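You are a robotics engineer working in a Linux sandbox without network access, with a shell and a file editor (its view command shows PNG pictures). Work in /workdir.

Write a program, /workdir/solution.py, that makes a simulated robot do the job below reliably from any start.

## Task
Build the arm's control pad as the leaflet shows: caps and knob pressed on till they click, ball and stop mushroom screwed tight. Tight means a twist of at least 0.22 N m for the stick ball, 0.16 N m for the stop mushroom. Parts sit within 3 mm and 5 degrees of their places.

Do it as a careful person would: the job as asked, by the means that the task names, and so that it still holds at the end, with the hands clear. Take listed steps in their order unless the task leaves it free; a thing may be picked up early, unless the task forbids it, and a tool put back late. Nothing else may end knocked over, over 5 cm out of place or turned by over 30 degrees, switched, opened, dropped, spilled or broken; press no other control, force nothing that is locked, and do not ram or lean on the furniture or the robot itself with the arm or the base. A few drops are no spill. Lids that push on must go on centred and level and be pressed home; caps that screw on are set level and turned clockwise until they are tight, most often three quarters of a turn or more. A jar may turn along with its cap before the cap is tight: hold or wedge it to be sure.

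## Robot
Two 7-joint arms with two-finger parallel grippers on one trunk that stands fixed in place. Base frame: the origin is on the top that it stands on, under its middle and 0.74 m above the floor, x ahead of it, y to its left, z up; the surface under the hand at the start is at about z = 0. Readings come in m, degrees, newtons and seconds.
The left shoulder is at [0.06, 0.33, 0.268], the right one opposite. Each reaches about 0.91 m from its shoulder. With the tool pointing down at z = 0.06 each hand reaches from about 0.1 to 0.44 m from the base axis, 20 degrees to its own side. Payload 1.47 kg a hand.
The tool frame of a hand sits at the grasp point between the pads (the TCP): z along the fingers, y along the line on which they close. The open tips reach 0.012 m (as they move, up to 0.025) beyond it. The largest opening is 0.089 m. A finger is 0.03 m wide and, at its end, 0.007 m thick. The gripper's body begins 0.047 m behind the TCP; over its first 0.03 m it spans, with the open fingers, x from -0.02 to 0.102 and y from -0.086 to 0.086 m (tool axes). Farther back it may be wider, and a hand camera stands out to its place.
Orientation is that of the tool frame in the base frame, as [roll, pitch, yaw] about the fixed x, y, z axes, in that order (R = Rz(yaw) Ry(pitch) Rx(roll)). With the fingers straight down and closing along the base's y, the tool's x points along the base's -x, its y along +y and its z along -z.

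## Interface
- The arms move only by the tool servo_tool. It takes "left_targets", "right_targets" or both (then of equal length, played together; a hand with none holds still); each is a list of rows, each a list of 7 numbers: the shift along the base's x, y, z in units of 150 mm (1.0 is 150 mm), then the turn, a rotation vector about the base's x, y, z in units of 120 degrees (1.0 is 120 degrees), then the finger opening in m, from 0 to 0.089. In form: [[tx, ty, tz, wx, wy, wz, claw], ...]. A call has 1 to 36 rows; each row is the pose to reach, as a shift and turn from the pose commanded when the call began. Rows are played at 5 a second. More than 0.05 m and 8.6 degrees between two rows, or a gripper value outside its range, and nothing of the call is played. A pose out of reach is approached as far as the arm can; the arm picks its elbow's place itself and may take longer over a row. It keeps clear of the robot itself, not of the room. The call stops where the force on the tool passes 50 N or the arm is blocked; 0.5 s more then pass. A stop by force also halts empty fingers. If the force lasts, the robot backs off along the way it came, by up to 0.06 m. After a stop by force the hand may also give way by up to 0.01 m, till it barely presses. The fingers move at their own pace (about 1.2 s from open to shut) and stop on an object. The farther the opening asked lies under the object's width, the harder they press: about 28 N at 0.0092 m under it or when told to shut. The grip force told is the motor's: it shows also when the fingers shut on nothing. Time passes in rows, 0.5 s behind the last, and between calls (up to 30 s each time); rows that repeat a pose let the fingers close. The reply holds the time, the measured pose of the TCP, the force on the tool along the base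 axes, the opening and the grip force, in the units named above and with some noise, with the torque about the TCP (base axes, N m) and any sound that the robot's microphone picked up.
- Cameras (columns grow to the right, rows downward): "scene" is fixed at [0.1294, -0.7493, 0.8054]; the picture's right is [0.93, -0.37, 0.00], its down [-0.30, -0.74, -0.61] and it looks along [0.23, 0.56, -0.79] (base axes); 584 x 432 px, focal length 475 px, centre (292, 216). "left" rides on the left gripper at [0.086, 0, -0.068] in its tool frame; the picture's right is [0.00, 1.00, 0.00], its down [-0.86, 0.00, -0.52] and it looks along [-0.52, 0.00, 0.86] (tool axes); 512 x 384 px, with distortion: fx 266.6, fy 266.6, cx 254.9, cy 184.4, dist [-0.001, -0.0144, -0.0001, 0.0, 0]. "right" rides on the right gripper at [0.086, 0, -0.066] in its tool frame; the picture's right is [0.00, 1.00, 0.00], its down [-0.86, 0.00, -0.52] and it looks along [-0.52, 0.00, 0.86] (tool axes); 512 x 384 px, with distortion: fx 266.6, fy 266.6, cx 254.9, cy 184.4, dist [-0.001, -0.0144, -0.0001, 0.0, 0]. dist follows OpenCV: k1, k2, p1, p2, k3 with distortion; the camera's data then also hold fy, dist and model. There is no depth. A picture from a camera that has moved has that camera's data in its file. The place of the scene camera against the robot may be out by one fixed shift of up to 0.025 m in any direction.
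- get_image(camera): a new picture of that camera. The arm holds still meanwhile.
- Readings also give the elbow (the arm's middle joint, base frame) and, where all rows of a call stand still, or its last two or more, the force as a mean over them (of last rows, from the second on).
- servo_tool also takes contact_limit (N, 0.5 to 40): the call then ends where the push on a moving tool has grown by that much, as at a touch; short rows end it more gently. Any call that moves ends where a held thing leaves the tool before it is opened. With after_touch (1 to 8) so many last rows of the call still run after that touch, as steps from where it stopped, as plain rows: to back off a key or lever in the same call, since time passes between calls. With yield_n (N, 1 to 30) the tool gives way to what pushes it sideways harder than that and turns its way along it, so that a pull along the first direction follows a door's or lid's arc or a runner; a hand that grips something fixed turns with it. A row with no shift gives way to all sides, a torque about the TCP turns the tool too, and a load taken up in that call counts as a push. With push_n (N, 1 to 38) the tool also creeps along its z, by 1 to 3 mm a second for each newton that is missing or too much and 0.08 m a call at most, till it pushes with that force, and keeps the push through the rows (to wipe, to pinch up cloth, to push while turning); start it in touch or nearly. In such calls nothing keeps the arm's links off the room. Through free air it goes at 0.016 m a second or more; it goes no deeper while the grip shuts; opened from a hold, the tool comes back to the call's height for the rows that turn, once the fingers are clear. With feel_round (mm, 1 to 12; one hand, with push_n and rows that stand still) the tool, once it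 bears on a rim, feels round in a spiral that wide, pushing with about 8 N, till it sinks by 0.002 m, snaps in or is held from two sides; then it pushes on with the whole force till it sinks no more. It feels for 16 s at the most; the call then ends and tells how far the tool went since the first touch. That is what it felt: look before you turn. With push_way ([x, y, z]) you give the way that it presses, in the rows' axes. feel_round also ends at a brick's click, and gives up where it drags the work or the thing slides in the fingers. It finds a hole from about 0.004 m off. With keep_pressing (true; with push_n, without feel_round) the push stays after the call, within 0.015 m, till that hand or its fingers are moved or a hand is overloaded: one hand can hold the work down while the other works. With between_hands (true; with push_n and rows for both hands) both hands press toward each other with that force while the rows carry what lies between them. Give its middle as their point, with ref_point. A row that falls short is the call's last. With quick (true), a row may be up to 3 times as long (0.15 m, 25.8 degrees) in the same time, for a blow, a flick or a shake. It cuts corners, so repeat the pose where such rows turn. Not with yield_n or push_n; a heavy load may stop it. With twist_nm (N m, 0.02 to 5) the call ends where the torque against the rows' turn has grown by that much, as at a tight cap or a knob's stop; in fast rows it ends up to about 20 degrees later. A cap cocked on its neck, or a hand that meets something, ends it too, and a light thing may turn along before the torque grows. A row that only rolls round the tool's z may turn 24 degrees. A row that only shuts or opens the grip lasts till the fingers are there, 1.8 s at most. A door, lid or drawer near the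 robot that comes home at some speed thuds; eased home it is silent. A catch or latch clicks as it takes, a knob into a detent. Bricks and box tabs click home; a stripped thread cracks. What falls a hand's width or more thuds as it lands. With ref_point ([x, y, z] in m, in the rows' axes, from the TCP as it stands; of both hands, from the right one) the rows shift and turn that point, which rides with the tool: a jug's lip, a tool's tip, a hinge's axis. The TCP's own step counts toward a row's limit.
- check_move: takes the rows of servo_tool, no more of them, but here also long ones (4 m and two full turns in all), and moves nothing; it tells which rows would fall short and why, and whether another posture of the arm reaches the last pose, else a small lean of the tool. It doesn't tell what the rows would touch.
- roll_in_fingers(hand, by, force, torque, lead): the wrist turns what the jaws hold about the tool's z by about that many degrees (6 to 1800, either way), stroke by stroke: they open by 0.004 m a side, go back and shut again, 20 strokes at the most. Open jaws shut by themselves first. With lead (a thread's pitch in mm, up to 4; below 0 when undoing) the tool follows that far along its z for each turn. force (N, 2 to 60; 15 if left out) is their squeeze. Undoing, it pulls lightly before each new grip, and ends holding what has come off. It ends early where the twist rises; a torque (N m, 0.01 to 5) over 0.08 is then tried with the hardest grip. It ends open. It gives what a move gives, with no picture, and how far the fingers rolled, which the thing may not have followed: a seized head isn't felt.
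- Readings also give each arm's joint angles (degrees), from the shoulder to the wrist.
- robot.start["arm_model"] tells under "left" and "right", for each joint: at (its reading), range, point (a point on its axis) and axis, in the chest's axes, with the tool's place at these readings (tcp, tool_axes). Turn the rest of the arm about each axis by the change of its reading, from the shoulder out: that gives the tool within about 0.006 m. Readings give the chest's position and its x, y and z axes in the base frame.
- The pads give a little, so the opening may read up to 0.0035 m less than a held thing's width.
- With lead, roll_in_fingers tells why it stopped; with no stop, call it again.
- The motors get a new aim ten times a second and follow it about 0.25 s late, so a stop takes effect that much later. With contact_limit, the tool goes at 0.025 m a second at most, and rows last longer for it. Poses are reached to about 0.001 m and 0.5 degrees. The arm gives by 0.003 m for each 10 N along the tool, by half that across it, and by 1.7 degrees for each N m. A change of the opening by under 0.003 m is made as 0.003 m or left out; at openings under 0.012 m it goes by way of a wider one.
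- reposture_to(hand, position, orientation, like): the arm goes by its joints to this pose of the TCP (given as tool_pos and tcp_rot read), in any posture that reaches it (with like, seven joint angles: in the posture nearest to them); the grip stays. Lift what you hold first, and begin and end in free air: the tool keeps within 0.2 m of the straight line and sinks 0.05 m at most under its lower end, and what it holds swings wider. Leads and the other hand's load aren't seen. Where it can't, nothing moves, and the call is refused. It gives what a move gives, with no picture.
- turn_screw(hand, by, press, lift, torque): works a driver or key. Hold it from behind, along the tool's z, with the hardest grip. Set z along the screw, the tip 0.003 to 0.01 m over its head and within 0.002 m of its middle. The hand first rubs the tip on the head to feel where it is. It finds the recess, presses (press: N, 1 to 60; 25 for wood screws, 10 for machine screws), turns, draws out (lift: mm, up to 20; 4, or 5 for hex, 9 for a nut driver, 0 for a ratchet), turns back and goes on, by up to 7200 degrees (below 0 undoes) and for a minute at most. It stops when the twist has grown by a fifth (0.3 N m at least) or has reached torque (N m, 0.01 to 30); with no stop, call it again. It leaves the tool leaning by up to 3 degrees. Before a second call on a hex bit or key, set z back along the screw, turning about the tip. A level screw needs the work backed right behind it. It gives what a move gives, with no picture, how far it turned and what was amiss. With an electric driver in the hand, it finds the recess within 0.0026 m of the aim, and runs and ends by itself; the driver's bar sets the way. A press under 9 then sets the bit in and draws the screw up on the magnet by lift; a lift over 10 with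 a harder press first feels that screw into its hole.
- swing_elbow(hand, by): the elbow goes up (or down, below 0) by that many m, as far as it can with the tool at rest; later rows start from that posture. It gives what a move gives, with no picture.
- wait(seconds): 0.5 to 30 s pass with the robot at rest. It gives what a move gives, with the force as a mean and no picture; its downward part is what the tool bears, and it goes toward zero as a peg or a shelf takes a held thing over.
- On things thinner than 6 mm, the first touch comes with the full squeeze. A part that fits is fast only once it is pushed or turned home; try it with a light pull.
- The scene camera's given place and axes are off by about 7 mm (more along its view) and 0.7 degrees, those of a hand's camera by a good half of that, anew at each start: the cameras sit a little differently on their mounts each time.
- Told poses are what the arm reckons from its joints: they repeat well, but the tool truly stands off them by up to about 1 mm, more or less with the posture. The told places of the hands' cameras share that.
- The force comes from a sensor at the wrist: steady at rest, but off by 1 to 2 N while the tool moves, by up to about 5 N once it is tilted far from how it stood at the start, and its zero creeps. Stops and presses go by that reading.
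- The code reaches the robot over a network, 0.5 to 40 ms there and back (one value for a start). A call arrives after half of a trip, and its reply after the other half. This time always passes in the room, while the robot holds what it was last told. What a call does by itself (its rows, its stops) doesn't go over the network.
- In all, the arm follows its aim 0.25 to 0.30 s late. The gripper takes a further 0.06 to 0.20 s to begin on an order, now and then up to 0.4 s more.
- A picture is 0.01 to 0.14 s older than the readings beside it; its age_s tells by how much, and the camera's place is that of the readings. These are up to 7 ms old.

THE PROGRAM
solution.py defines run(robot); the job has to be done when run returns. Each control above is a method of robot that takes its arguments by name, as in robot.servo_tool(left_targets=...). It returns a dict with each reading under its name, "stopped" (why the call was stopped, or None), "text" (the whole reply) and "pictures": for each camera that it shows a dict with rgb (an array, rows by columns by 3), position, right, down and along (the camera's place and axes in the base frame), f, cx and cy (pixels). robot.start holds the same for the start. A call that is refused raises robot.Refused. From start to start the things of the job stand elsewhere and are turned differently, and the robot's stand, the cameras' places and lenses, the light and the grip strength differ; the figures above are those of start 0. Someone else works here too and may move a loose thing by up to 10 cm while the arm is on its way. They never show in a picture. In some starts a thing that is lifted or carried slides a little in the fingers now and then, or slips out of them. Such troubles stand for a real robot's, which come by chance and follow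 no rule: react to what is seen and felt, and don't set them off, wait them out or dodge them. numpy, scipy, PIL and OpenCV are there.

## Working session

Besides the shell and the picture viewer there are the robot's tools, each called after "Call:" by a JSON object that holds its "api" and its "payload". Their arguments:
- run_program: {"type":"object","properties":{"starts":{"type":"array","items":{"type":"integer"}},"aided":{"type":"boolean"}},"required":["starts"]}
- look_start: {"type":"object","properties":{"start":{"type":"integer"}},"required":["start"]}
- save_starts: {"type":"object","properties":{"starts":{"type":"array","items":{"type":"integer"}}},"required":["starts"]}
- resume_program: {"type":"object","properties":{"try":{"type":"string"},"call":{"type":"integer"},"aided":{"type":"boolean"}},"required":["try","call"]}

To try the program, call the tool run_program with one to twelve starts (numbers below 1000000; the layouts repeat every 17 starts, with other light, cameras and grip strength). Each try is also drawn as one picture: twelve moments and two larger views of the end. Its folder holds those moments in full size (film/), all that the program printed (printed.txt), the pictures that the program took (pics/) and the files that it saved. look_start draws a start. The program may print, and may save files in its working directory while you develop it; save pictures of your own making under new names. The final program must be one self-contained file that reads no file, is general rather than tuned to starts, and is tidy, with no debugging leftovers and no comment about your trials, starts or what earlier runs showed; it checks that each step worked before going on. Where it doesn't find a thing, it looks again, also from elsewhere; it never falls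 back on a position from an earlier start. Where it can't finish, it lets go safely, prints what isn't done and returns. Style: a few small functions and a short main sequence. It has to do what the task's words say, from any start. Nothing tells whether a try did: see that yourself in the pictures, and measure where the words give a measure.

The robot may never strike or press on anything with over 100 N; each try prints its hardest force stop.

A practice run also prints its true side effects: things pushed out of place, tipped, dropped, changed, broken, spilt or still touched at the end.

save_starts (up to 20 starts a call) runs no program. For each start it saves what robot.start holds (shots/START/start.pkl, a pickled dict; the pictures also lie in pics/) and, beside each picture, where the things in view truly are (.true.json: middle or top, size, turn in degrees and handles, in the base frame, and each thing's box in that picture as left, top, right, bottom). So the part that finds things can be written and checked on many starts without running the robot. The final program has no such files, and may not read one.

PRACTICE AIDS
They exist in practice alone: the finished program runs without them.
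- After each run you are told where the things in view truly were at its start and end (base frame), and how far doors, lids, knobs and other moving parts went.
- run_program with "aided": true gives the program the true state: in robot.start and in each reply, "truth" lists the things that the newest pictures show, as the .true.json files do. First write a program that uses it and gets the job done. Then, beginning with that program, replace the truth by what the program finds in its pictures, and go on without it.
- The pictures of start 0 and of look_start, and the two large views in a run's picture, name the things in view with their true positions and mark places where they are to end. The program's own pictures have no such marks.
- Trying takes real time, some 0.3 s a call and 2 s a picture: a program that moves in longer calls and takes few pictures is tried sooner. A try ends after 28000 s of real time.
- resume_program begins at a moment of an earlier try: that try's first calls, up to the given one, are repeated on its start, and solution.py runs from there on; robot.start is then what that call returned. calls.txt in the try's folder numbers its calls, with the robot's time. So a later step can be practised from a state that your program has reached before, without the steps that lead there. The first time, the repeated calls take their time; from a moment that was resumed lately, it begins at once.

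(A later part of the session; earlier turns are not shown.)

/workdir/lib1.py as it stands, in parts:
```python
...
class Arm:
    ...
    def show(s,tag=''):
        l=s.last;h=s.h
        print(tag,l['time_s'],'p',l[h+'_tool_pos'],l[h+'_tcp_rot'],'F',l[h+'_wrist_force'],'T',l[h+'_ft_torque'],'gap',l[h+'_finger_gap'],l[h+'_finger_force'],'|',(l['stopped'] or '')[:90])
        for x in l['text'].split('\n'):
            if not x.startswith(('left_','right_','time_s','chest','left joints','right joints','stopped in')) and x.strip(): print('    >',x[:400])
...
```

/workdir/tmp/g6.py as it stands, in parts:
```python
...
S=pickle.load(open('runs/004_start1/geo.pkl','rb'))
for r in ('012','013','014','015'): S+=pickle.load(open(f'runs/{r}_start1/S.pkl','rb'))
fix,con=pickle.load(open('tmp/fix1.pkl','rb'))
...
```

```bash
cd /workdir; cat tmp/geo.py tmp/g7.py tmp/mont.py; cat e.py; cat shots/1/pics/000_scene.true.json | head -c 2500; cat tmp/hard.py tmp/plot.py
```

```text
import pickle, numpy as np, cv2
from scipy.spatial.transform import Rotation as Rot
class Cam:
    def __init__(s,p,fix=None):
        s.p=p; s.rgb=p['rgb']
        s.R=np.array([p['right'],p['down'],p['along']]).T
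        U,_,V=np.linalg.svd(s.R); s.R=U@V
        s.t=np.array(p['position'],float)
        if fix is not None:
            s.t=s.t+s.R@fix[:3]; s.R=s.R@Rot.from_rotvec(fix[3:6]).as_matrix()
        s.f=np.array([p['f'],p.get('fy',p['f'])]); s.c=np.array([p['cx'],p['cy']]); s.k=np.array(p.get('dist',np.zeros(5)),float)
    def px(s,P):
        q=(np.asarray(P)-s.t)@s.R; x=q[...,0]/q[...,2]; y=q[...,1]/q[...,2]; r=x*x+y*y
        k1,k2,p1,p2,k3=s.k
        g=1+k1*r+k2*r*r+k3*r**3
        o=np.stack([x*g+2*p1*x*y+p2*(r+2*x*x), y*g+p1*(r+2*y*y)+2*p2*x*y],-1)*s.f+s.c
        o[(q[...,2]<0.01)|(r>2.5)]=-1e4
        return o
def L(con,P):
    c,s=np.cos(con[2]),np.sin(con[2]); P=np.asarray(P,float)
    return np.stack([con[0]+c*P[...,0]-s*P[...,1],con[1]+s*P[...,0]+c*P[...,1],P[...,2]],-1)
def rect(cam,con,z,res=0.0005,U=0.16,V=0.095):
    u,v=np.meshgrid(np.arange(-U,U,res),np.arange(V,-V,-res))
    m=cam.px(L(con,np.stack([u,v,u*0+z],-1))).astype(np.float32)
    return cv2.remap(cam.rgb,m[...,0],m[...,1],cv2.INTER_CUBIC),u,v
import sys; sys.path.insert(0,'tmp')
from geo import *
from scipy.optimize import least_squares
from scipy.ndimage import map_coordinates, gaussian_filter1d
np.set_printoptions(suppress=True,precision=2,linewidth=170)
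S=pickle.load(open('runs/018_start1/S.pkl','rb'))
fix,con=pickle.load(open('tmp/fix1.pkl','rb'))
W=np.array([(-86.13,-54.72),(-62.08,32.35),(-0.57,-2.74),(50.62,-2.84),(-0.40,-60.55),(48.86,-60.45),(100.62,-60.40)])/1000
res=0.00025
def patch(cam,c,U=.022,V=.007,cn=None):
    u,v=np.meshgrid(np.arange(-U,U+1e-6,res),np.arange(-V,V+1e-6,res))
    m=cam.px(L(con,np.stack([u+c[0],v+c[1],u*0+0.036],-1))).astype(np.float32)
    if m.min()<1 or m[...,0].max()>510 or m[...,1].max()>382: return None
    return cv2.remap(cam.rgb.astype(np.float32).mean(2),m[...,0],m[...,1],cv2.INTER_CUBIC)
def ink(g): 
    bg=cv2.blur(cv2.morphologyEx(cv2.GaussianBlur(g,(0,0),2),cv2.MORPH_CLOSE,np.ones((21,21))),(15,15)); return 1-g/bg
def peak(r):
    j,i=np.unravel_index(r.argmax(),r.shape)
    if not(0<i<r.shape[1]-1 and 0<j<r.shape[0]-1): return None,0
    f=lambda a,b,c:(a-c)/(2*(a-2*b+c))
    return np.array([i+f(*r[j,i-1:i+2]),j+f(*r[j-1:j+2,i])])-(np.array(r.shape[::-1])-1)/2,r.max()
cams=[Cam(p,fix) for p in S]
T=[np.median([ink(g) for g in (patch(c,w,.02,.0055) for c in cams) if g is not None and g.mean()>100],0).astype(np.float32) for w in W]
for it in range(2):
    obs=[];al=[[] for w in W]
    for i,c in enumerate(cams):
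        for k,w in enumerate(W):
            g=patch(c,w,.022,.0075)
            if g is None: continue
            d,q=peak(cv2.matchTemplate(ink(g),T[k],cv2.TM_CCOEFF_NORMED))
            if q>0.88:
                obs.append((i,k,c.px(L(con,np.r_[w+d*res,0.036])))); al[k].append(ink(patch(c,w+d*res,.02,.0055)))
    T=[np.median(a,0).astype(np.float32) for a in al]
print(len(obs))
I=np.array([o[0] for o in obs]);K=np.array([o[1] for o in obs]);O=np.array([o[2] for o in obs])
def rs(x):
    P=L(con,np.c_[x[6:20].reshape(7,2),np.full(7,0.036)])
    out=np.zeros_like(O)
    for i in set(I): 
        c=Cam(S[i],x[:6]); c.f=c.f*(1+x[20]); out[I==i]=c.px(P[K[I==i]])
    return (out-O).ravel()
s=least_squares(rs,np.r_[fix,W.ravel(),0],x_scale=0.001,loss='soft_l1',f_scale=0.3); x=s.x
print('fix',x[:3]*1000,np.degrees(x[3:6]),x[20],'rms',s.fun.std()); W2=x[6:20].reshape(7,2); print(((W2-W)*1000).T)
fix=x[:6]
P=L(con,np.c_[W2,np.full(7,0.036)]); fixes={}
for i in sorted(set(I)):
    m=I==i
    if m.sum()<3: continue
    f=lambda y:np.r_[(Cam(S[i],fix+y).px(P[K[m]])-O[m]).ravel()/0.05,y[:3]/0.0005,y[3:]/0.001]
    s=least_squares(f,np.zeros(6),x_scale=0.001); fixes[i]=fix+s.x
    c0,c1=Cam(S[i],fix),Cam(S[i],fix+s.x)
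    ctr=P[K[m]].mean(0); e=c0.R@(c1.R.T@(ctr-c1.t))+c0.t-ctr
    print(i,m.sum(),'err mm',e*1000,'rms px',(s.fun[:-6].std()*0.05).round(3))
cv2.imwrite('tmp/a.png',np.vstack([255-t[::-1]*255 for t in T]).clip(0,255))
for k,t in enumerate(T):
    d=np.clip(t-0.15,0,1); yy,xx=np.mgrid[:t.shape[0],:t.shape[1]]
    cen=np.array([(d*xx).sum()/d.sum()-80,(d*yy).sum()/d.sum()-22])*res
    px=t.max(0);py=t.max(1); xs=np.nonzero(px>0.35)[0]; ys=np.nonzero(py>0.35)[0]
    print(k,(W2[k]+cen)*1000,'box',(W2[k][0]+(np.array([xs[0],xs[-1]])-80)*res)*1000,(W2[k][1]+(np.array([ys[0],ys[-1]])-22)*res)*1000)
pickle.dump((fixes,con,W2,T,fix),open('tmp/fix2.pkl','wb'))
import sys,cv2,numpy as np
out,cols,scale,rot=sys.argv[1],int(sys.argv[2]),float(sys.argv[3]),int(sys.argv[4])
ims=[]
for f in sys.argv[5:]:
    im=cv2.imread(f)
    if rot: im=im[::-1,::-1].copy()
    im=cv2.resize(im,None,fx=scale,fy=scale,interpolation=cv2.INTER_CUBIC if scale>1 else cv2.INTER_AREA)
    cv2.putText(im,f.split('/')[-1][:-4],(5,15),0,0.5,(0,255,255),1)
    ims.append(im)
h=max(i.shape[0] for i in ims);w=max(i.shape[1] for i in ims)
ims=[cv2.copyMakeBorder(i,0,h-i.shape[0],0,w-i.shape[1],0) for i in ims]
while len(ims)%cols: ims.append(ims[0]*0)
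cv2.imwrite(out,np.vstack([np.hstack(ims[i:i+cols]) for i in range(0,len(ims),cols)]))
def run(robot):
    a=Arm(robot,'left'); S=[]
    def turn(d,dz=0):
        R=Rot.from_euler('z',-d,degrees=True).as_matrix()@a.R
        a.go(a.p-up*dz,R); a.R=R; a.grip(a.gap,3); print(d,a.last['left_tcp_rot'][2],a.last['left_ft_torque'][2],a.last['left_finger_gap'],[x for x in a.last['text'].split('\n') if 'heard' in x],end='; ')
    a.go(a.p+up*0.001,down(-134.2-60)); a.grip(0.02,3); loc(a,'grip')
    for k in range(16): turn(3)
    p=a.snap(S,'ball'); tr(p,'ball'); tr(p,'console')
    for k in range(16): turn(-3)
    p=a.snap(S,'ball'); tr(p,'ball'); tr(p,'console')
    R=Rot.from_euler('z',-80,degrees=True).as_matrix()@a.R
    a.play([(a.p,Rot.from_euler('z',-4*k,degrees=True).as_matrix()@a.R) for k in range(1,19)],twist_nm=0.35); a.show('twist')
    p=a.snap(S,'ball'); tr(p,'ball'); tr(p,'console')
{"time_s": 0.0, "things": [{"name": "pad console", "centre": [0.354, 0.194, 0.04], "size": [0.29, 0.16, 0.08], "yaw": -134.0, "tilt": 0, "foot_top_z": [0.0, 0.08], "box": [134, 187, 299, 319]}, {"name": "button ring", "centre": [0.065, 0.078, 0.006], "size": [0.034, 0.034, 0.012], "yaw": -56.0, "tilt": 0, "foot_top_z": [0.0, 0.012], "box": [338, 178, 355, 191]}, {"name": "button ring", "centre": [0.226, 0.271, 0.006], "size": [0.034, 0.034, 0.012], "yaw": 91.0, "tilt": 0, "foot_top_z": [0.0, 0.012], "box": [302, 250, 322, 268]}, {"name": "button ring", "centre": [0.452, 0.372, 0.006], "size": [0.034, 0.034, 0.012], "yaw": -90.0, "tilt": 0, "foot_top_z": [0.0, 0.012], "box": [182, 327, 207, 350]}, {"name": "button ring", "centre": [0.328, -0.042, 0.006], "size": [0.034, 0.034, 0.012], "yaw": -128.0, "tilt": 0, "foot_top_z": [0.0, 0.012], "box": [195, 176, 213, 189]}, {"name": "button ring",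 "centre": [0.302, 0.469, 0.006], "size": [0.034, 0.034, 0.012], "yaw": 120.0, "tilt": 0, "foot_top_z": [0.0, 0.012], "box": [307, 344, 332, 368]}, {"name": "dust disc", "centre": [0.613, 0.378, 0.006], "size": [0.042, 0.042, 0.012], "yaw": 26.0, "tilt": 0, "foot_top_z": [0.0, 0.012], "box": [59, 366, 93, 392]}, {"name": "stick sleeve", "centre": [0.21, 0.063, 0.011], "size": [0.016, 0.015, 0.022], "yaw": -121.0, "tilt": 0, "foot_top_z": [0.0, 0.022], "box": [272, 187, 281, 199]}, {"name": "stop collar", "centre": [0.093, -0.087, 0.006], "size": [0.048, 0.048, 0.012], "yaw": -41.0, "tilt": 0, "foot_top_z": [0.0, 0.013], "box": [291, 144, 313, 159]}, {"name": "button cap", "centre": [0.553, 0.289, 0.01], "size": [0.03, 0.03, 0.02], "yaw": -25.0, "tilt": 0, "foot_top_z": [0.0, 0.02], "box": [101, 307, 123, 328]}, {"name": "button cap", "centre": [0.17, -0.165, 0.01], "size": [0.03, 0.03, 0.02], "yaw": -75.0, "tilt": 0, "foot_top_z": [0.0, 0.02], "box": [251, 135, 264, 147]}, {"name": "button cap", "centre": [0.466, 0.112, 0.01], "size": [0.03, 0.03, 0.02], "yaw": -177.0, "tilt": 0, "foot_top_z": [0.0, 0.02], "box": [140, 229, 159, 246]}, {"name": "button cap", "centre": [0.084, 0.162, 0.01], "size": [0.03, 0.03, 0.02], "yaw": -148.0, "tilt": 0, "foot_top_z": [0.0, 0.02], "box": [350, 198, 366, 213]}, {"name": "button cap", "centre": [0.176, 0.362, 0.01], "size": [0.03, 0.03, 0.02], "yaw": -98.0, "tilt": 0, "foot_top_z": [0.0, 0.02], "box": [355, 272, 375, 292]}, {"name": "stop mushroom", "centre": [0.11, 0.01, 0.014], "size": [0.04, 0.04, 0.027], "yaw": -62.0, "tilt": 0, "fimport pickle, numpy as np, cv2, json
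for s in range(17):
    T={}
    for c in('scene','left','right'):
        for o in json.load(open(f'shots/{s}/pics/000_{c}.true.json'))['things']: T[tuple(o['centre'])]=o
    con=[o for o in T.values() if 'console' in o['name']][0]
    main='L' if con['centre'][1]>0 else 'R'
    out=[]
    for o in T.values():
        p=np.array(o['centre'][:2]); l=np.linalg.norm(p-[.06,.33]); r=np.linalg.norm(p-[.06,-.33]); m=np.linalg.norm(p)
        rm=l if main=='L' else r
        if rm<0.195 or m<0.16 or min(l,r)<0.2 or rm>0.62: out.append(f"{o['name'].split()[-1]}{tuple(p.tolist())} L{l:.3f} R{r:.3f} P{m:.3f}")
    print(s,main,len(T)); print('\n'.join('     '+o for o in out))
import pickle, numpy as np, cv2, json
ims=[]
for s in range(17):
    d=pickle.load(open(f'shots/{s}/start.pkl','rb'))
    t=json.load(open(f'shots/{s}/pics/000_scene.true.json'))['things']
    im=np.full((330,440,3),255,np.uint8)
    P=lambda x,y:(int(220-y*300),int(280-x*300))
    for y in (0.33,-0.33): cv2.circle(im,P(0.06,y),int(0.063*300),(100,100,100),1)
    cv2.circle(im,P(0,0),int(0.05*300),(100,100,100),1)
    for o in t:
        c=o['centre']
        if o['name'] in('pad console','leaflet'):
            a=np.radians(o['yaw']);u=np.array([np.cos(a),np.sin(a)]);v=np.array([-u[1],u[0]])
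            pts=[P(*(np.array(c[:2])+u*i*o['size'][0]/2+v*j*o['size'][1]/2)) for i,j in((1,1),(1,-1),(-1,-1),(-1,1))]
            cv2.polylines(im,[np.array(pts)],True,(0,100,0))
            if o['name']=='pad console':
                cc=np.array(c[:2])+v*0.31
                pts=[P(*(cc+u*i*.21+v*j*.0965)) for i,j in((1,1),(1,-1),(-1,-1),(-1,1))]
                cv2.polylines(im,[np.array(pts)],True,(200,200,200))
                C=np.array(c[:2]);U,V=u,v
        else:
            cv2.circle(im,P(*c[:2]),int(o['size'][0]*150),(0,0,200),1)
            cv2.putText(im,o['name'].split()[1][:3],P(*c[:2]),0,0.35,(0,0,0))
    for h in('left','right'):
        cv2.drawMarker(im,P(*d[h+'_tool_pos'][:2]),(255,0,0))
    cv2.putText(im,f'{s}',(5,20),0,0.7,(0,0,0),2)
    ims.append(im)
    ps=np.array([o['centre'][:2] for o in t if o['name'] not in('pad console','leaflet')])
    loc=np.c_[(ps-C)@U,(ps-C)@V]
    D=np.linalg.norm(ps[:,None]-ps[None],axis=2)+np.eye(len(ps))
    print(s,'u',loc[:,0].min().round(3),loc[:,0].max().round(3),'v',loc[:,1].min().round(3),loc[:,1].max().round(3),'mind',D.min().round(3),'r0',np.linalg.norm(ps,axis=1).min().round(3),'rbase',min(np.linalg.norm(ps-[.06,.33],axis=1).min(),np.linalg.norm(ps-[.06,-.33],axis=1).min()).round(3),
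      'cons', np.min(np.linalg.norm(np.maximum(np.abs(loc)-[.145,.08],0),axis=1)).round(3))
ims+= [ims[0]*0]*3
cv2.imwrite('tmp/lay.png',np.vstack([np.hstack(ims[i:i+4]) for i in range(0,20,4)]))
```

View /workdir/tmp/lay.png

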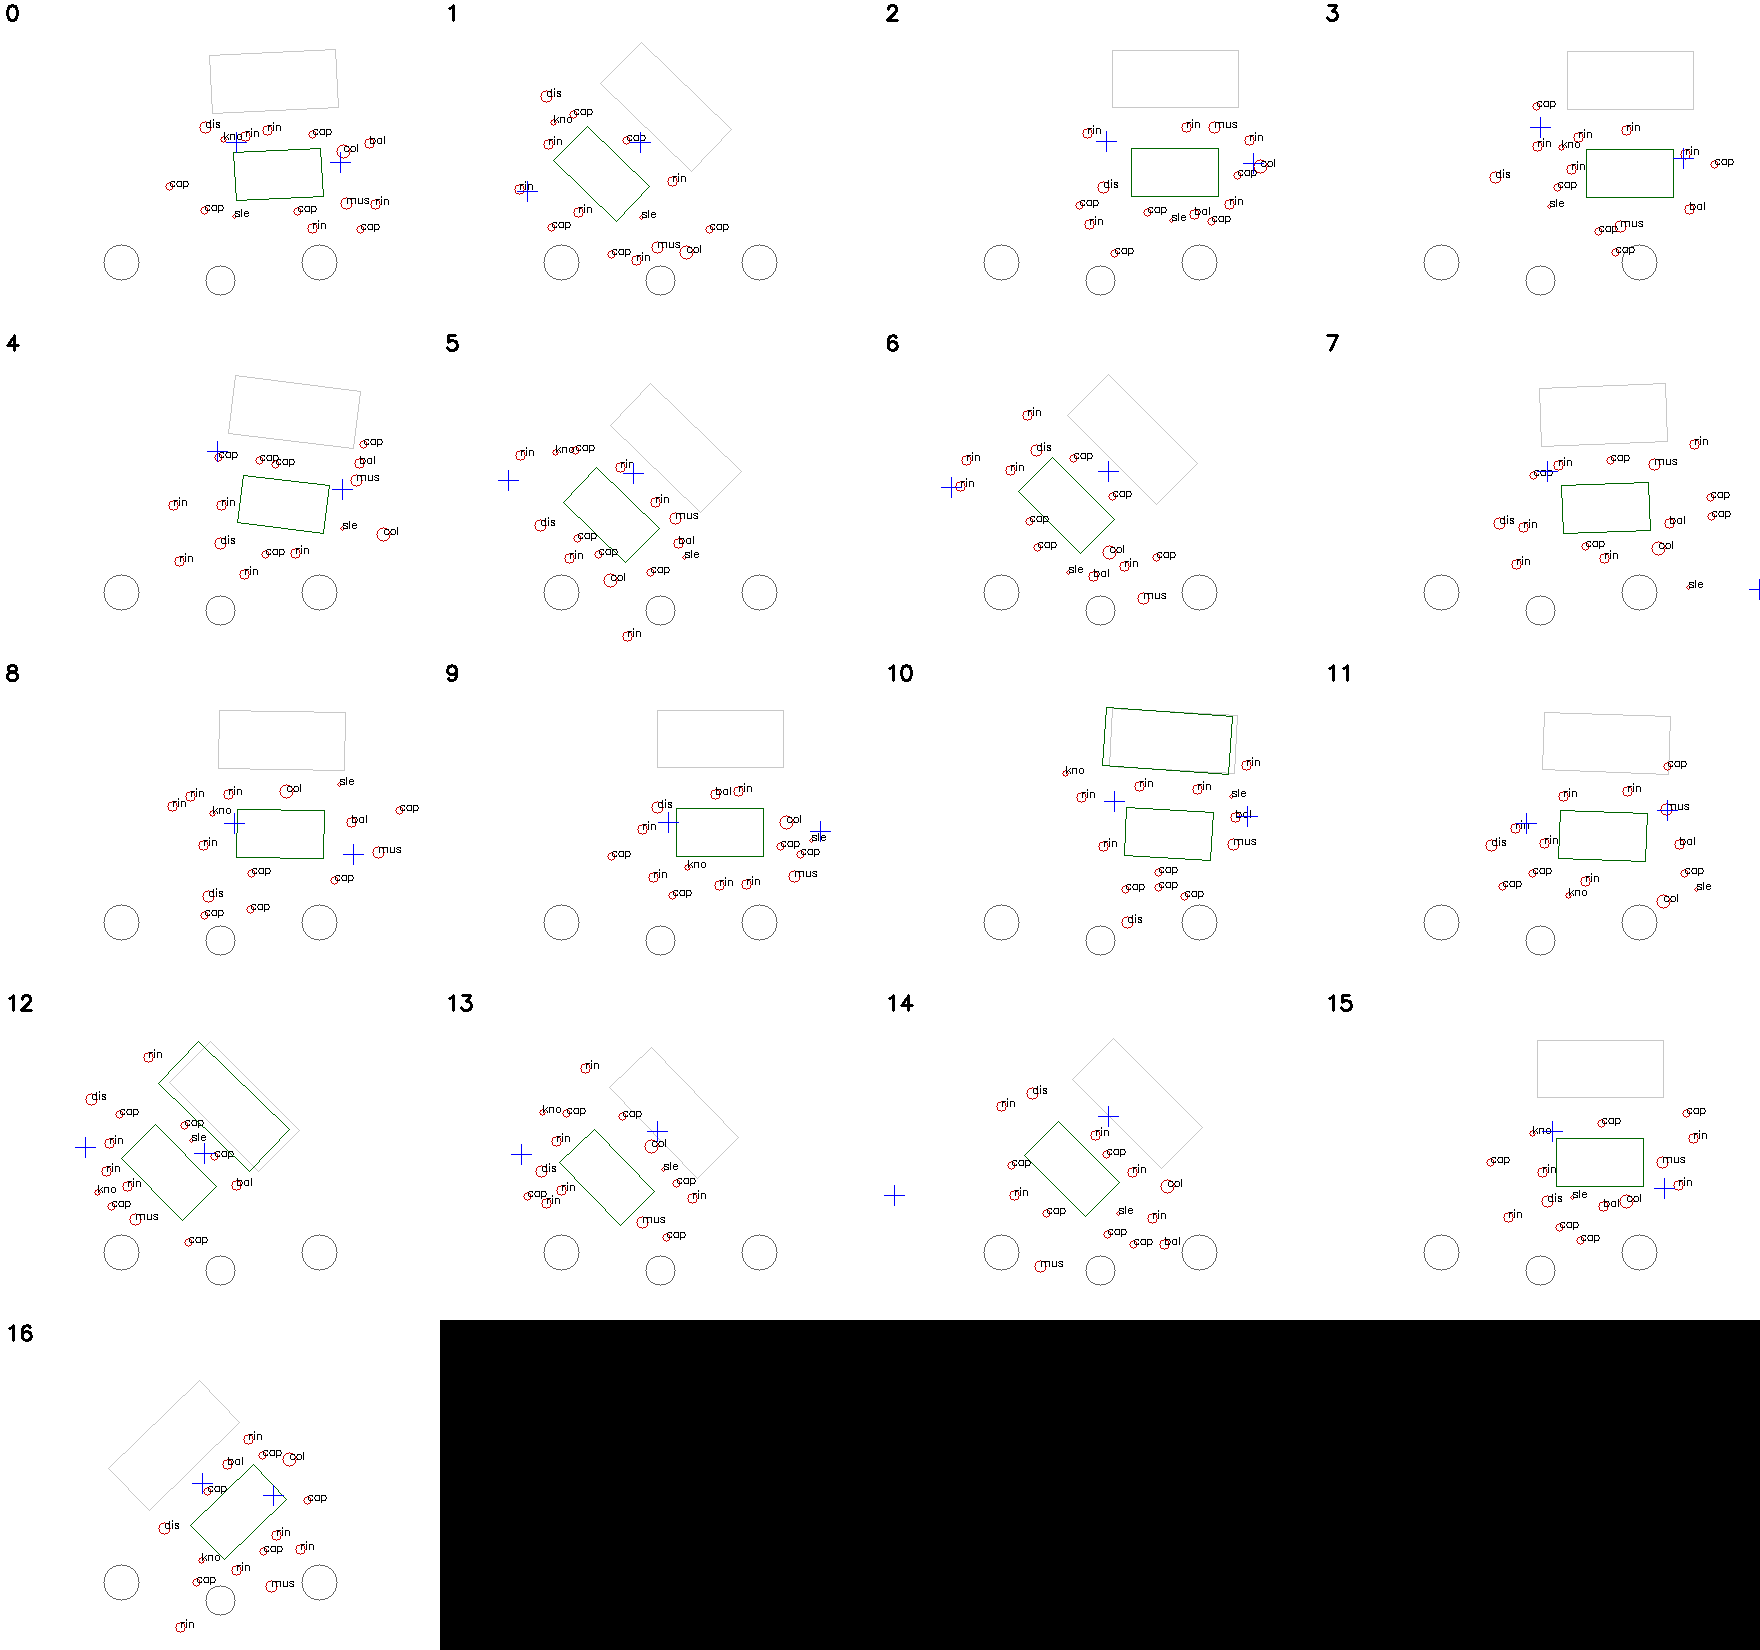

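View /workdir/start0/pics/000_scene.png

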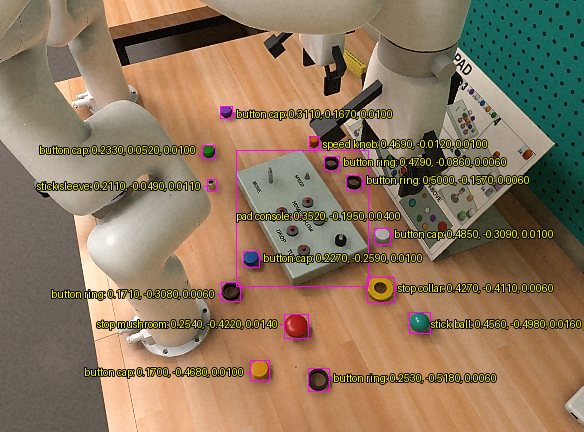

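```bash
cd /workdir; for r in 012 013 014 015 016 017 019 022; do python3 -c "
import pickle
S=pickle.load(open('runs/${r}_start1/S.pkl','rb')); print('$r',[(i,p['tag']) for i,p in enumerate(S)])"; done; ls runs/003_start0/pics runs/005_start3/pics runs/006_start3/pics; cat runs/024_start1/calls.txt | head -20
```

```text
012 [(0, 'hover'), (1, 'down'), (2, 'grip'), (3, 'up'), (4, 'over'), (5, 'over2'), (6, 'touch'), (7, 'after'), (8, 'hover'), (9, 'down'), (10, 'grip'), (11, 'up'), (12, 'over'), (13, 'over2'), (14, 'touch')]
013 [(0, 'hover knob'), (1, 'down knob'), (2, 'up knob'), (3, 'over'), (4, 'knob'), (5, 'knob'), (6, 'hover disc'), (7, 'down disc'), (8, 'up disc'), (9, 'over'), (10, 'disc')]
014 [(0, 'disc'), (1, 'disc'), (2, 'disc'), (3, 'knob'), (4, 'hover sleeve'), (5, 'down sleeve'), (6, 'up sleeve'), (7, 'over'), (8, 'sleeve')]
015 [(0, 'sleeve'), (1, 'sleeve'), (2, 'hover collar'), (3, 'down collar'), (4, 'up collar'), (5, 'over'), (6, 'collar'), (7, 'collar'), (8, 'hover mushroom'), (9, 'down mushroom'), (10, 'up mushroom'), (11, 'over'), (12, 'mushroom')]
016 [(0, 'above'), (1, 'collar')]
017 [(0, 'above'), (1, 'collar'), (2, 'hover mushroom'), (3, 'down mushroom'), (4, 'up mushroom'), (5, 'over'), (6, 'mushroom')]
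019 [(0, 'mushroom'), (1, 'mushroom'), (2, 'mushroom'), (3, 'mushroom')]
022 [(0, 'a'), (1, 'a'), (2, 'a'), (3, 'a'), (4, 'a'), (5, 'a'), (6, 'hover ball'), (7, 'down ball'), (8, 'up ball'), (9, 'over'), (10, 'ball')]
runs/003_start0/pics:
000_left.json
000_left.png
000_right.json
000_right.png
000_scene.json
000_scene.png
004_right.json
004_right.png
008_right.json
008_right.png
011_right.json
011_right.png
014_right.json
014_right.png
017_right.json
017_right.png
021_right.json
021_right.png
024_right.json
024_right.png
027_right.json
027_right.png
030_right.json
030_right.png
034_right.json
034_right.png
036_right.json
036_right.png
038_right.json
038_right.png
040_right.json
040_right.png
043_right.json
043_right.png
045_right.json
045_right.png
047_right.json
047_right.png

runs/005_start3/pics:
000_left.json
000_left.png
000_right.json
000_right.png
000_scene.json
000_scene.png
032_scene.json
032_scene.png
034_scene.json
034_scene.png
036_scene.json
036_scene.png
038_scene.json
038_scene.png
040_scene.json
040_scene.png

runs/006_start3/pics:
000_left.json
000_left.png
000_right.json
000_right.png
000_scene.json
000_scene.png
1 2.1 s servo_tool
2 5.0 s servo_tool
3 9.0 s servo_tool
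4 9.9 s servo_tool
5 10.0 s get_image
6 11.1 s servo_tool
7 12.3 s servo_tool
8 13.8 s servo_tool
9 13.9 s get_image
10 15.0 s servo_tool
11 16.0 s servo_tool
12 16.0 s get_image
13 17.9 s servo_tool
14 18.9 s servo_tool
15 18.9 s get_image
16 19.8 s servo_tool
17 20.8 s servo_tool
18 20.8 s get_image
19 22.5 s servo_tool
20 22.5 s get_image
```

```bash
cd /workdir; cat > tmp/show.py <<'E'
import sys,pickle,cv2,numpy as np
# usage: show.py out cols scale run:idx,idx ...
out,cols,scale=sys.argv[1],int(sys.argv[2]),float(sys.argv[3]); ims=[]
for a in sys.argv[4:]:
    r,ix=a.split(':'); S=pickle.load(open(f'runs/{r}_start1/S.pkl','rb'))
    for i in map(int,ix.split(',')):
        im=cv2.resize(S[i]['rgb'][::-1,::-1,::-1].copy(),None,fx=scale,fy=scale); cv2.putText(im,f"{r}:{i} {S[i]['tag']}",(5,15),0,0.5,(0,255,255),1); ims.append(im)
while len(ims)%cols: ims.append(ims[0]*0)
cv2.imwrite(out,np.vstack([np.hstack(ims[i:i+cols]) for i in range(0,len(ims),cols)]))
E
python3 tmp/show.py tmp/a.png 4 1 012:0,1,3,4 014:4,5,6,7 015:2,3,4,5
```

```text
(no output)
```

View /workdir/tmp/a.png

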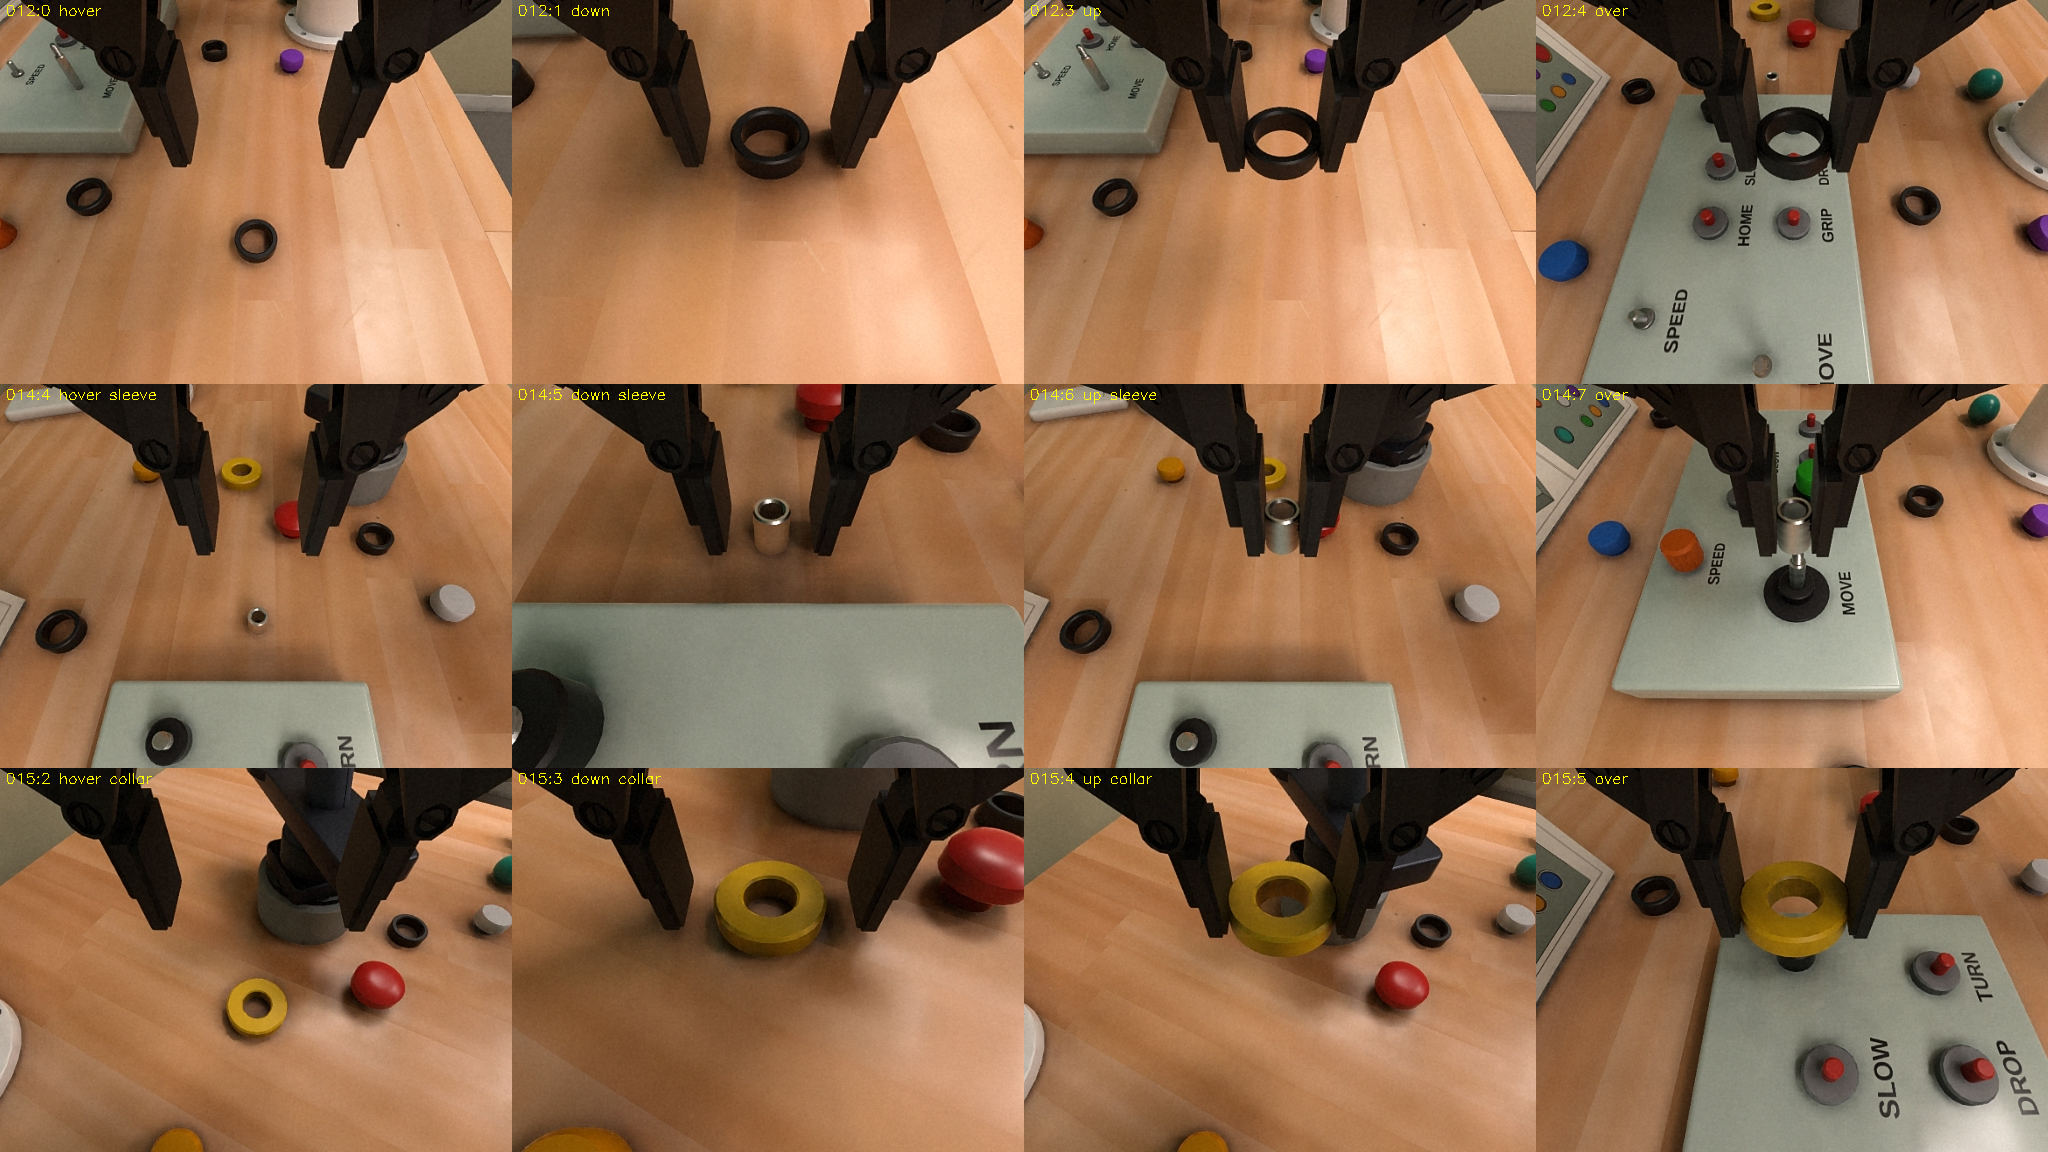

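```bash
cd /workdir; python3 - <<'E'
import pickle,numpy as np
from scipy.spatial.transform import Rotation as R
np.set_printoptions(suppress=True,precision=0,linewidth=200)
for s in list(range(17))+[17,18,19,20,33]:
    d=pickle.load(open(f'shots/{s}/start.pkl','rb')); o=[]
    for h,b in (('left',(60,330)),('right',(60,-330))):
        p=np.array(d[h+'_tool_pos'])*1000; M=R.from_euler('xyz',d[h+'_tcp_rot'],degrees=True).as_matrix()
        az=np.degrees(np.arctan2(p[1]-b[1],p[0]-b[0])); hd=np.degrees(np.arctan2(-M[1,0],-M[0,0]))
        o.append(f"r{np.hypot(*(p[:2]-b)):4.0f} az{az:4.0f} z{p[2]:4.0f} rel{(hd-az)%360:4.0f} tilt{np.degrees(np.arccos(-M[2,2])):3.0f} {np.array(d[h+'_joint angles'])}")
    print(s,' | '.join(o))
print(d['arm_model']['left']['range'],d['arm_model']['right']['range']); print(d['arm_model']['left']['axis'],d['arm_model']['right']['axis']); print(d['arm_model']['left']['point'][:2],d['arm_model']['right']['point'][:2])
print([ (pickle.load(open(f'shots/{s}/start.pkl','rb'))['arm_model']['left']['point'][:2]) for s in range(0,37,6)])
print(d.keys()); print({k:v for k,v in d['pictures']['left'].items() if k!='rgb'})
E
```

```text
0 r 554 az -44 z 230 rel  44 tilt  0 [  38.   16.    7.   96.   -2.   68. -135.] | r 341 az -12 z 357 rel  12 tilt  0 [-58. -33.  33. 120.  17.  89. 150.]
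1 r 260 az  25 z 314 rel 335 tilt  0 [-49. -46.  16. 139.  11.  86. 141.] | r 561 az  45 z 251 rel 315 tilt  0 [  41.   17.    4.   92.   -1.   72. -134.]
2 r 533 az -41 z 360 rel  41 tilt  0 [  32.   12.   11.   81.   -2.   88. -138.] | r 374 az -29 z 308 rel  29 tilt  0 [-63. -24.  28. 124.  11.  77. 141.]
3 r 558 az -36 z 297 rel  36 tilt  0 [  20.   17.   20.   85.   -6.   79. -140.] | r 375 az -23 z 258 rel  23 tilt  0 [-67. -25.  38. 131.  16.  70. 143.]
4 r 569 az -35 z 300 rel  35 tilt  0 [  16.   20.   23.   81.   -8.   80. -141.] | r 352 az -13 z 343 rel  13 tilt  0 [-61. -32.  36. 121.  18.  86. 149.]
5 r 412 az  25 z 323 rel 335 tilt  0 [-67. -17.  36. 115.  10.  79. 146.] | r 576 az  47 z 270 rel 313 tilt  0 [  44.   20.    4.   84.   -2.   76. -132.]
6 r 384 az  25 z 329 rel 335 tilt  0 [-61. -22.  29. 119.  10.  80. 145.] | r 502 az  37 z 349 rel 323 tilt  0 [  24.    5.   14.   91.   -1.   84. -142.]
7 r 537 az -41 z 259 rel  41 tilt  0 [  38.   12.    4.   97.   -1.   71. -138.] | r 401 az -89 z 309 rel  89 tilt  0 [-87. -15.  -2. 119.  -0.  76.  92.]
8 r 500 az -49 z 292 rel  49 tilt  0 [  44.    4.    6.  102.   -0.   74. -131.] | r 252 az -27 z 316 rel  27 tilt  0 [-56. -49.  19. 139.  14.  88. 136.]
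9 r 488 az -47 z 333 rel  47 tilt  0 [  43.    2.    4.   98.   -0.   81. -132.] | r 364 az -34 z 261 rel  34 tilt  0 [-55. -23.  18. 133.   7.  69. 139.]
10 r 551 az -43 z 251 rel  43 tilt  0 [  28.   16.   17.   94.   -5.   71. -133.] | r 387 az -24 z 284 rel  24 tilt  0 [-68. -23.  37. 125.  14.  74. 143.]
11 r 436 az -41 z 316 rel  41 tilt  0 [  32.   -9.    8.  112.    1.   77. -140.] | r 385 az -14 z 281 rel  14 tilt  0 [-69. -27.  46. 126.  20.  75. 148.]
12 r 368 az  19 z 256 rel 341 tilt  0 [-54. -24.  31. 133.  13.  69. 150.] | r 503 az  49 z 357 rel 311 tilt  0 [  45.    5.    5.   90.   -0.   85. -130.]
13 r 350 az  22 z 329 rel 338 tilt  0 [-48. -27.  20. 124.   9.  81. 149.] | r 526 az  40 z 280 rel 320 tilt  0 [  32.   10.    9.   97.   -2.   74. -139.]
14 r 400 az  62 z 329 rel 298 tilt  0 [-109.  -21.   39.  116.   13.   81.  106.] | r 542 az  34 z 278 rel 326 tilt  0 [   8.   14.   30.   93.   -7.   75. -141.]
15 r 548 az -43 z 230 rel  43 tilt  0 [  36.   15.    8.   98.   -2.   67. -136.] | r 227 az -22 z 319 rel  22 tilt  0 [-54. -55.  18. 141.  15.  92. 138.]
16 r 426 az -40 z 305 rel  40 tilt  0 [  35.  -10.    4.  115.    1.   75. -141.] | r 327 az  28 z 360 rel 332 tilt  0 [  61.  -32.  -24.  122.  -12.   88. -139.]
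17 r 495 az -48 z 322 rel  48 tilt  0 [  43.    3.    5.   98.   -0.   79. -132.] | r 383 az -26 z 284 rel  26 tilt  0 [-69. -24.  36. 126.  14.  74. 141.]
18 r 406 az  19 z 302 rel 341 tilt  0 [-52. -16.  29. 119.   8.  75. 154.] | r 522 az  39 z 346 rel 321 tilt  0 [  30.    9.   11.   87.   -2.   84. -139.]
19 r 545 az -43 z 229 rel  43 tilt  0 [  37.   14.    6.   99.   -2.   67. -136.] | r 357 az -26 z 360 rel  26 tilt  0 [-61. -27.  27. 118.  12.  87. 142.]
20 r 521 az -39 z 275 rel  39 tilt  0 [  32.    8.    8.   99.   -1.   73. -140.] | r 392 az -23 z 270 rel  23 tilt  0 [-67. -22.  38. 126.  14.  71. 145.]
33 r 492 az -29 z 261 rel  29 tilt  0 [  13.    3.   16.  108.   -1.   69. -151.] | r 368 az  18 z 278 rel 342 tilt  0 [  65.  -28.  -39.  129.  -18.   74. -145.]
[[-175.0, 175.0], [-116.0, 118.0], [-175.0, 175.0], [-3.0, 181.0], [-175.0, 175.0], [-95.0, 178.0], [-175.0, 175.0]] [[-175.0, 175.0], [-116.0, 118.0], [-175.0, 175.0], [-3.0, 181.0], [-175.0, 175.0], [-95.0, 178.0], [-175.0, 175.0]]
[[0.0, 0.0, -1.0], [0.23, 0.9732, 0.0], [-0.0559, 0.0132, -0.9984], [0.4835, 0.8752, -0.0155], [-0.8147, 0.4564, 0.3577], [0.4888, 0.8724, 0.0001], [-0.0001, -0.0001, 1.0]] [[0.0, 0.0, 1.0], [-0.9066, 0.422, 0.0], [-0.2005, -0.4308, 0.8799], [-0.4745, 0.8285, 0.2975], [0.7918, 0.5493, -0.2671], [-0.5701, 0.8216, -0.0001], [0.0004, 0.0002, -1.0]]
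[[0.06, 0.33, 0.0], [0.06, 0.33, 0.0]] [[0.06, -0.33, 0.0], [0.06, -0.33, 0.0]]
[[[0.06, 0.33, 0.0], [0.06, 0.33, 0.0]], [[0.06, 0.33, 0.0], [0.06, 0.33, 0.0]], [[0.06, 0.33, 0.0], [0.06, 0.33, 0.0]], [[0.06, 0.33, 0.0], [0.06, 0.33, 0.0]], [[0.06, 0.33, 0.0], [0.06, 0.33, 0.0]], [[0.06, 0.33, 0.0], [0.06, 0.33, 0.0]], [[0.06, 0.33, 0.0], [0.06, 0.33, 0.0]]]
dict_keys(['stopped', 'text', 'time_s', 'left_tool_pos', 'left_tcp_rot', 'left_wrist_force', 'left_ft_torque', 'left_finger_gap', 'left_finger_force', 'left_joint angles', 'left_elbow', 'right_tool_pos', 'right_tcp_rot', 'right_wrist_force', 'right_ft_torque', 'right_finger_gap', 'right_finger_force', 'right_joint angles', 'right_elbow', 'chest position', 'chest axes', 'pictures', 'arm_model'])
{'position': array([0., 0., 0.]), 'right': array([0., 1., 0.]), 'down': array([ 1., -0.,  1.]), 'along': array([ 1.,  0., -1.]), 'f': 266.6, 'cx': 254.9, 'cy': 184.4, 'fy': 266.6, 'dist': array([-0., -0., -0.,  0.,  0.]), 'model': 'radial', 'age_s': 0.031}
```

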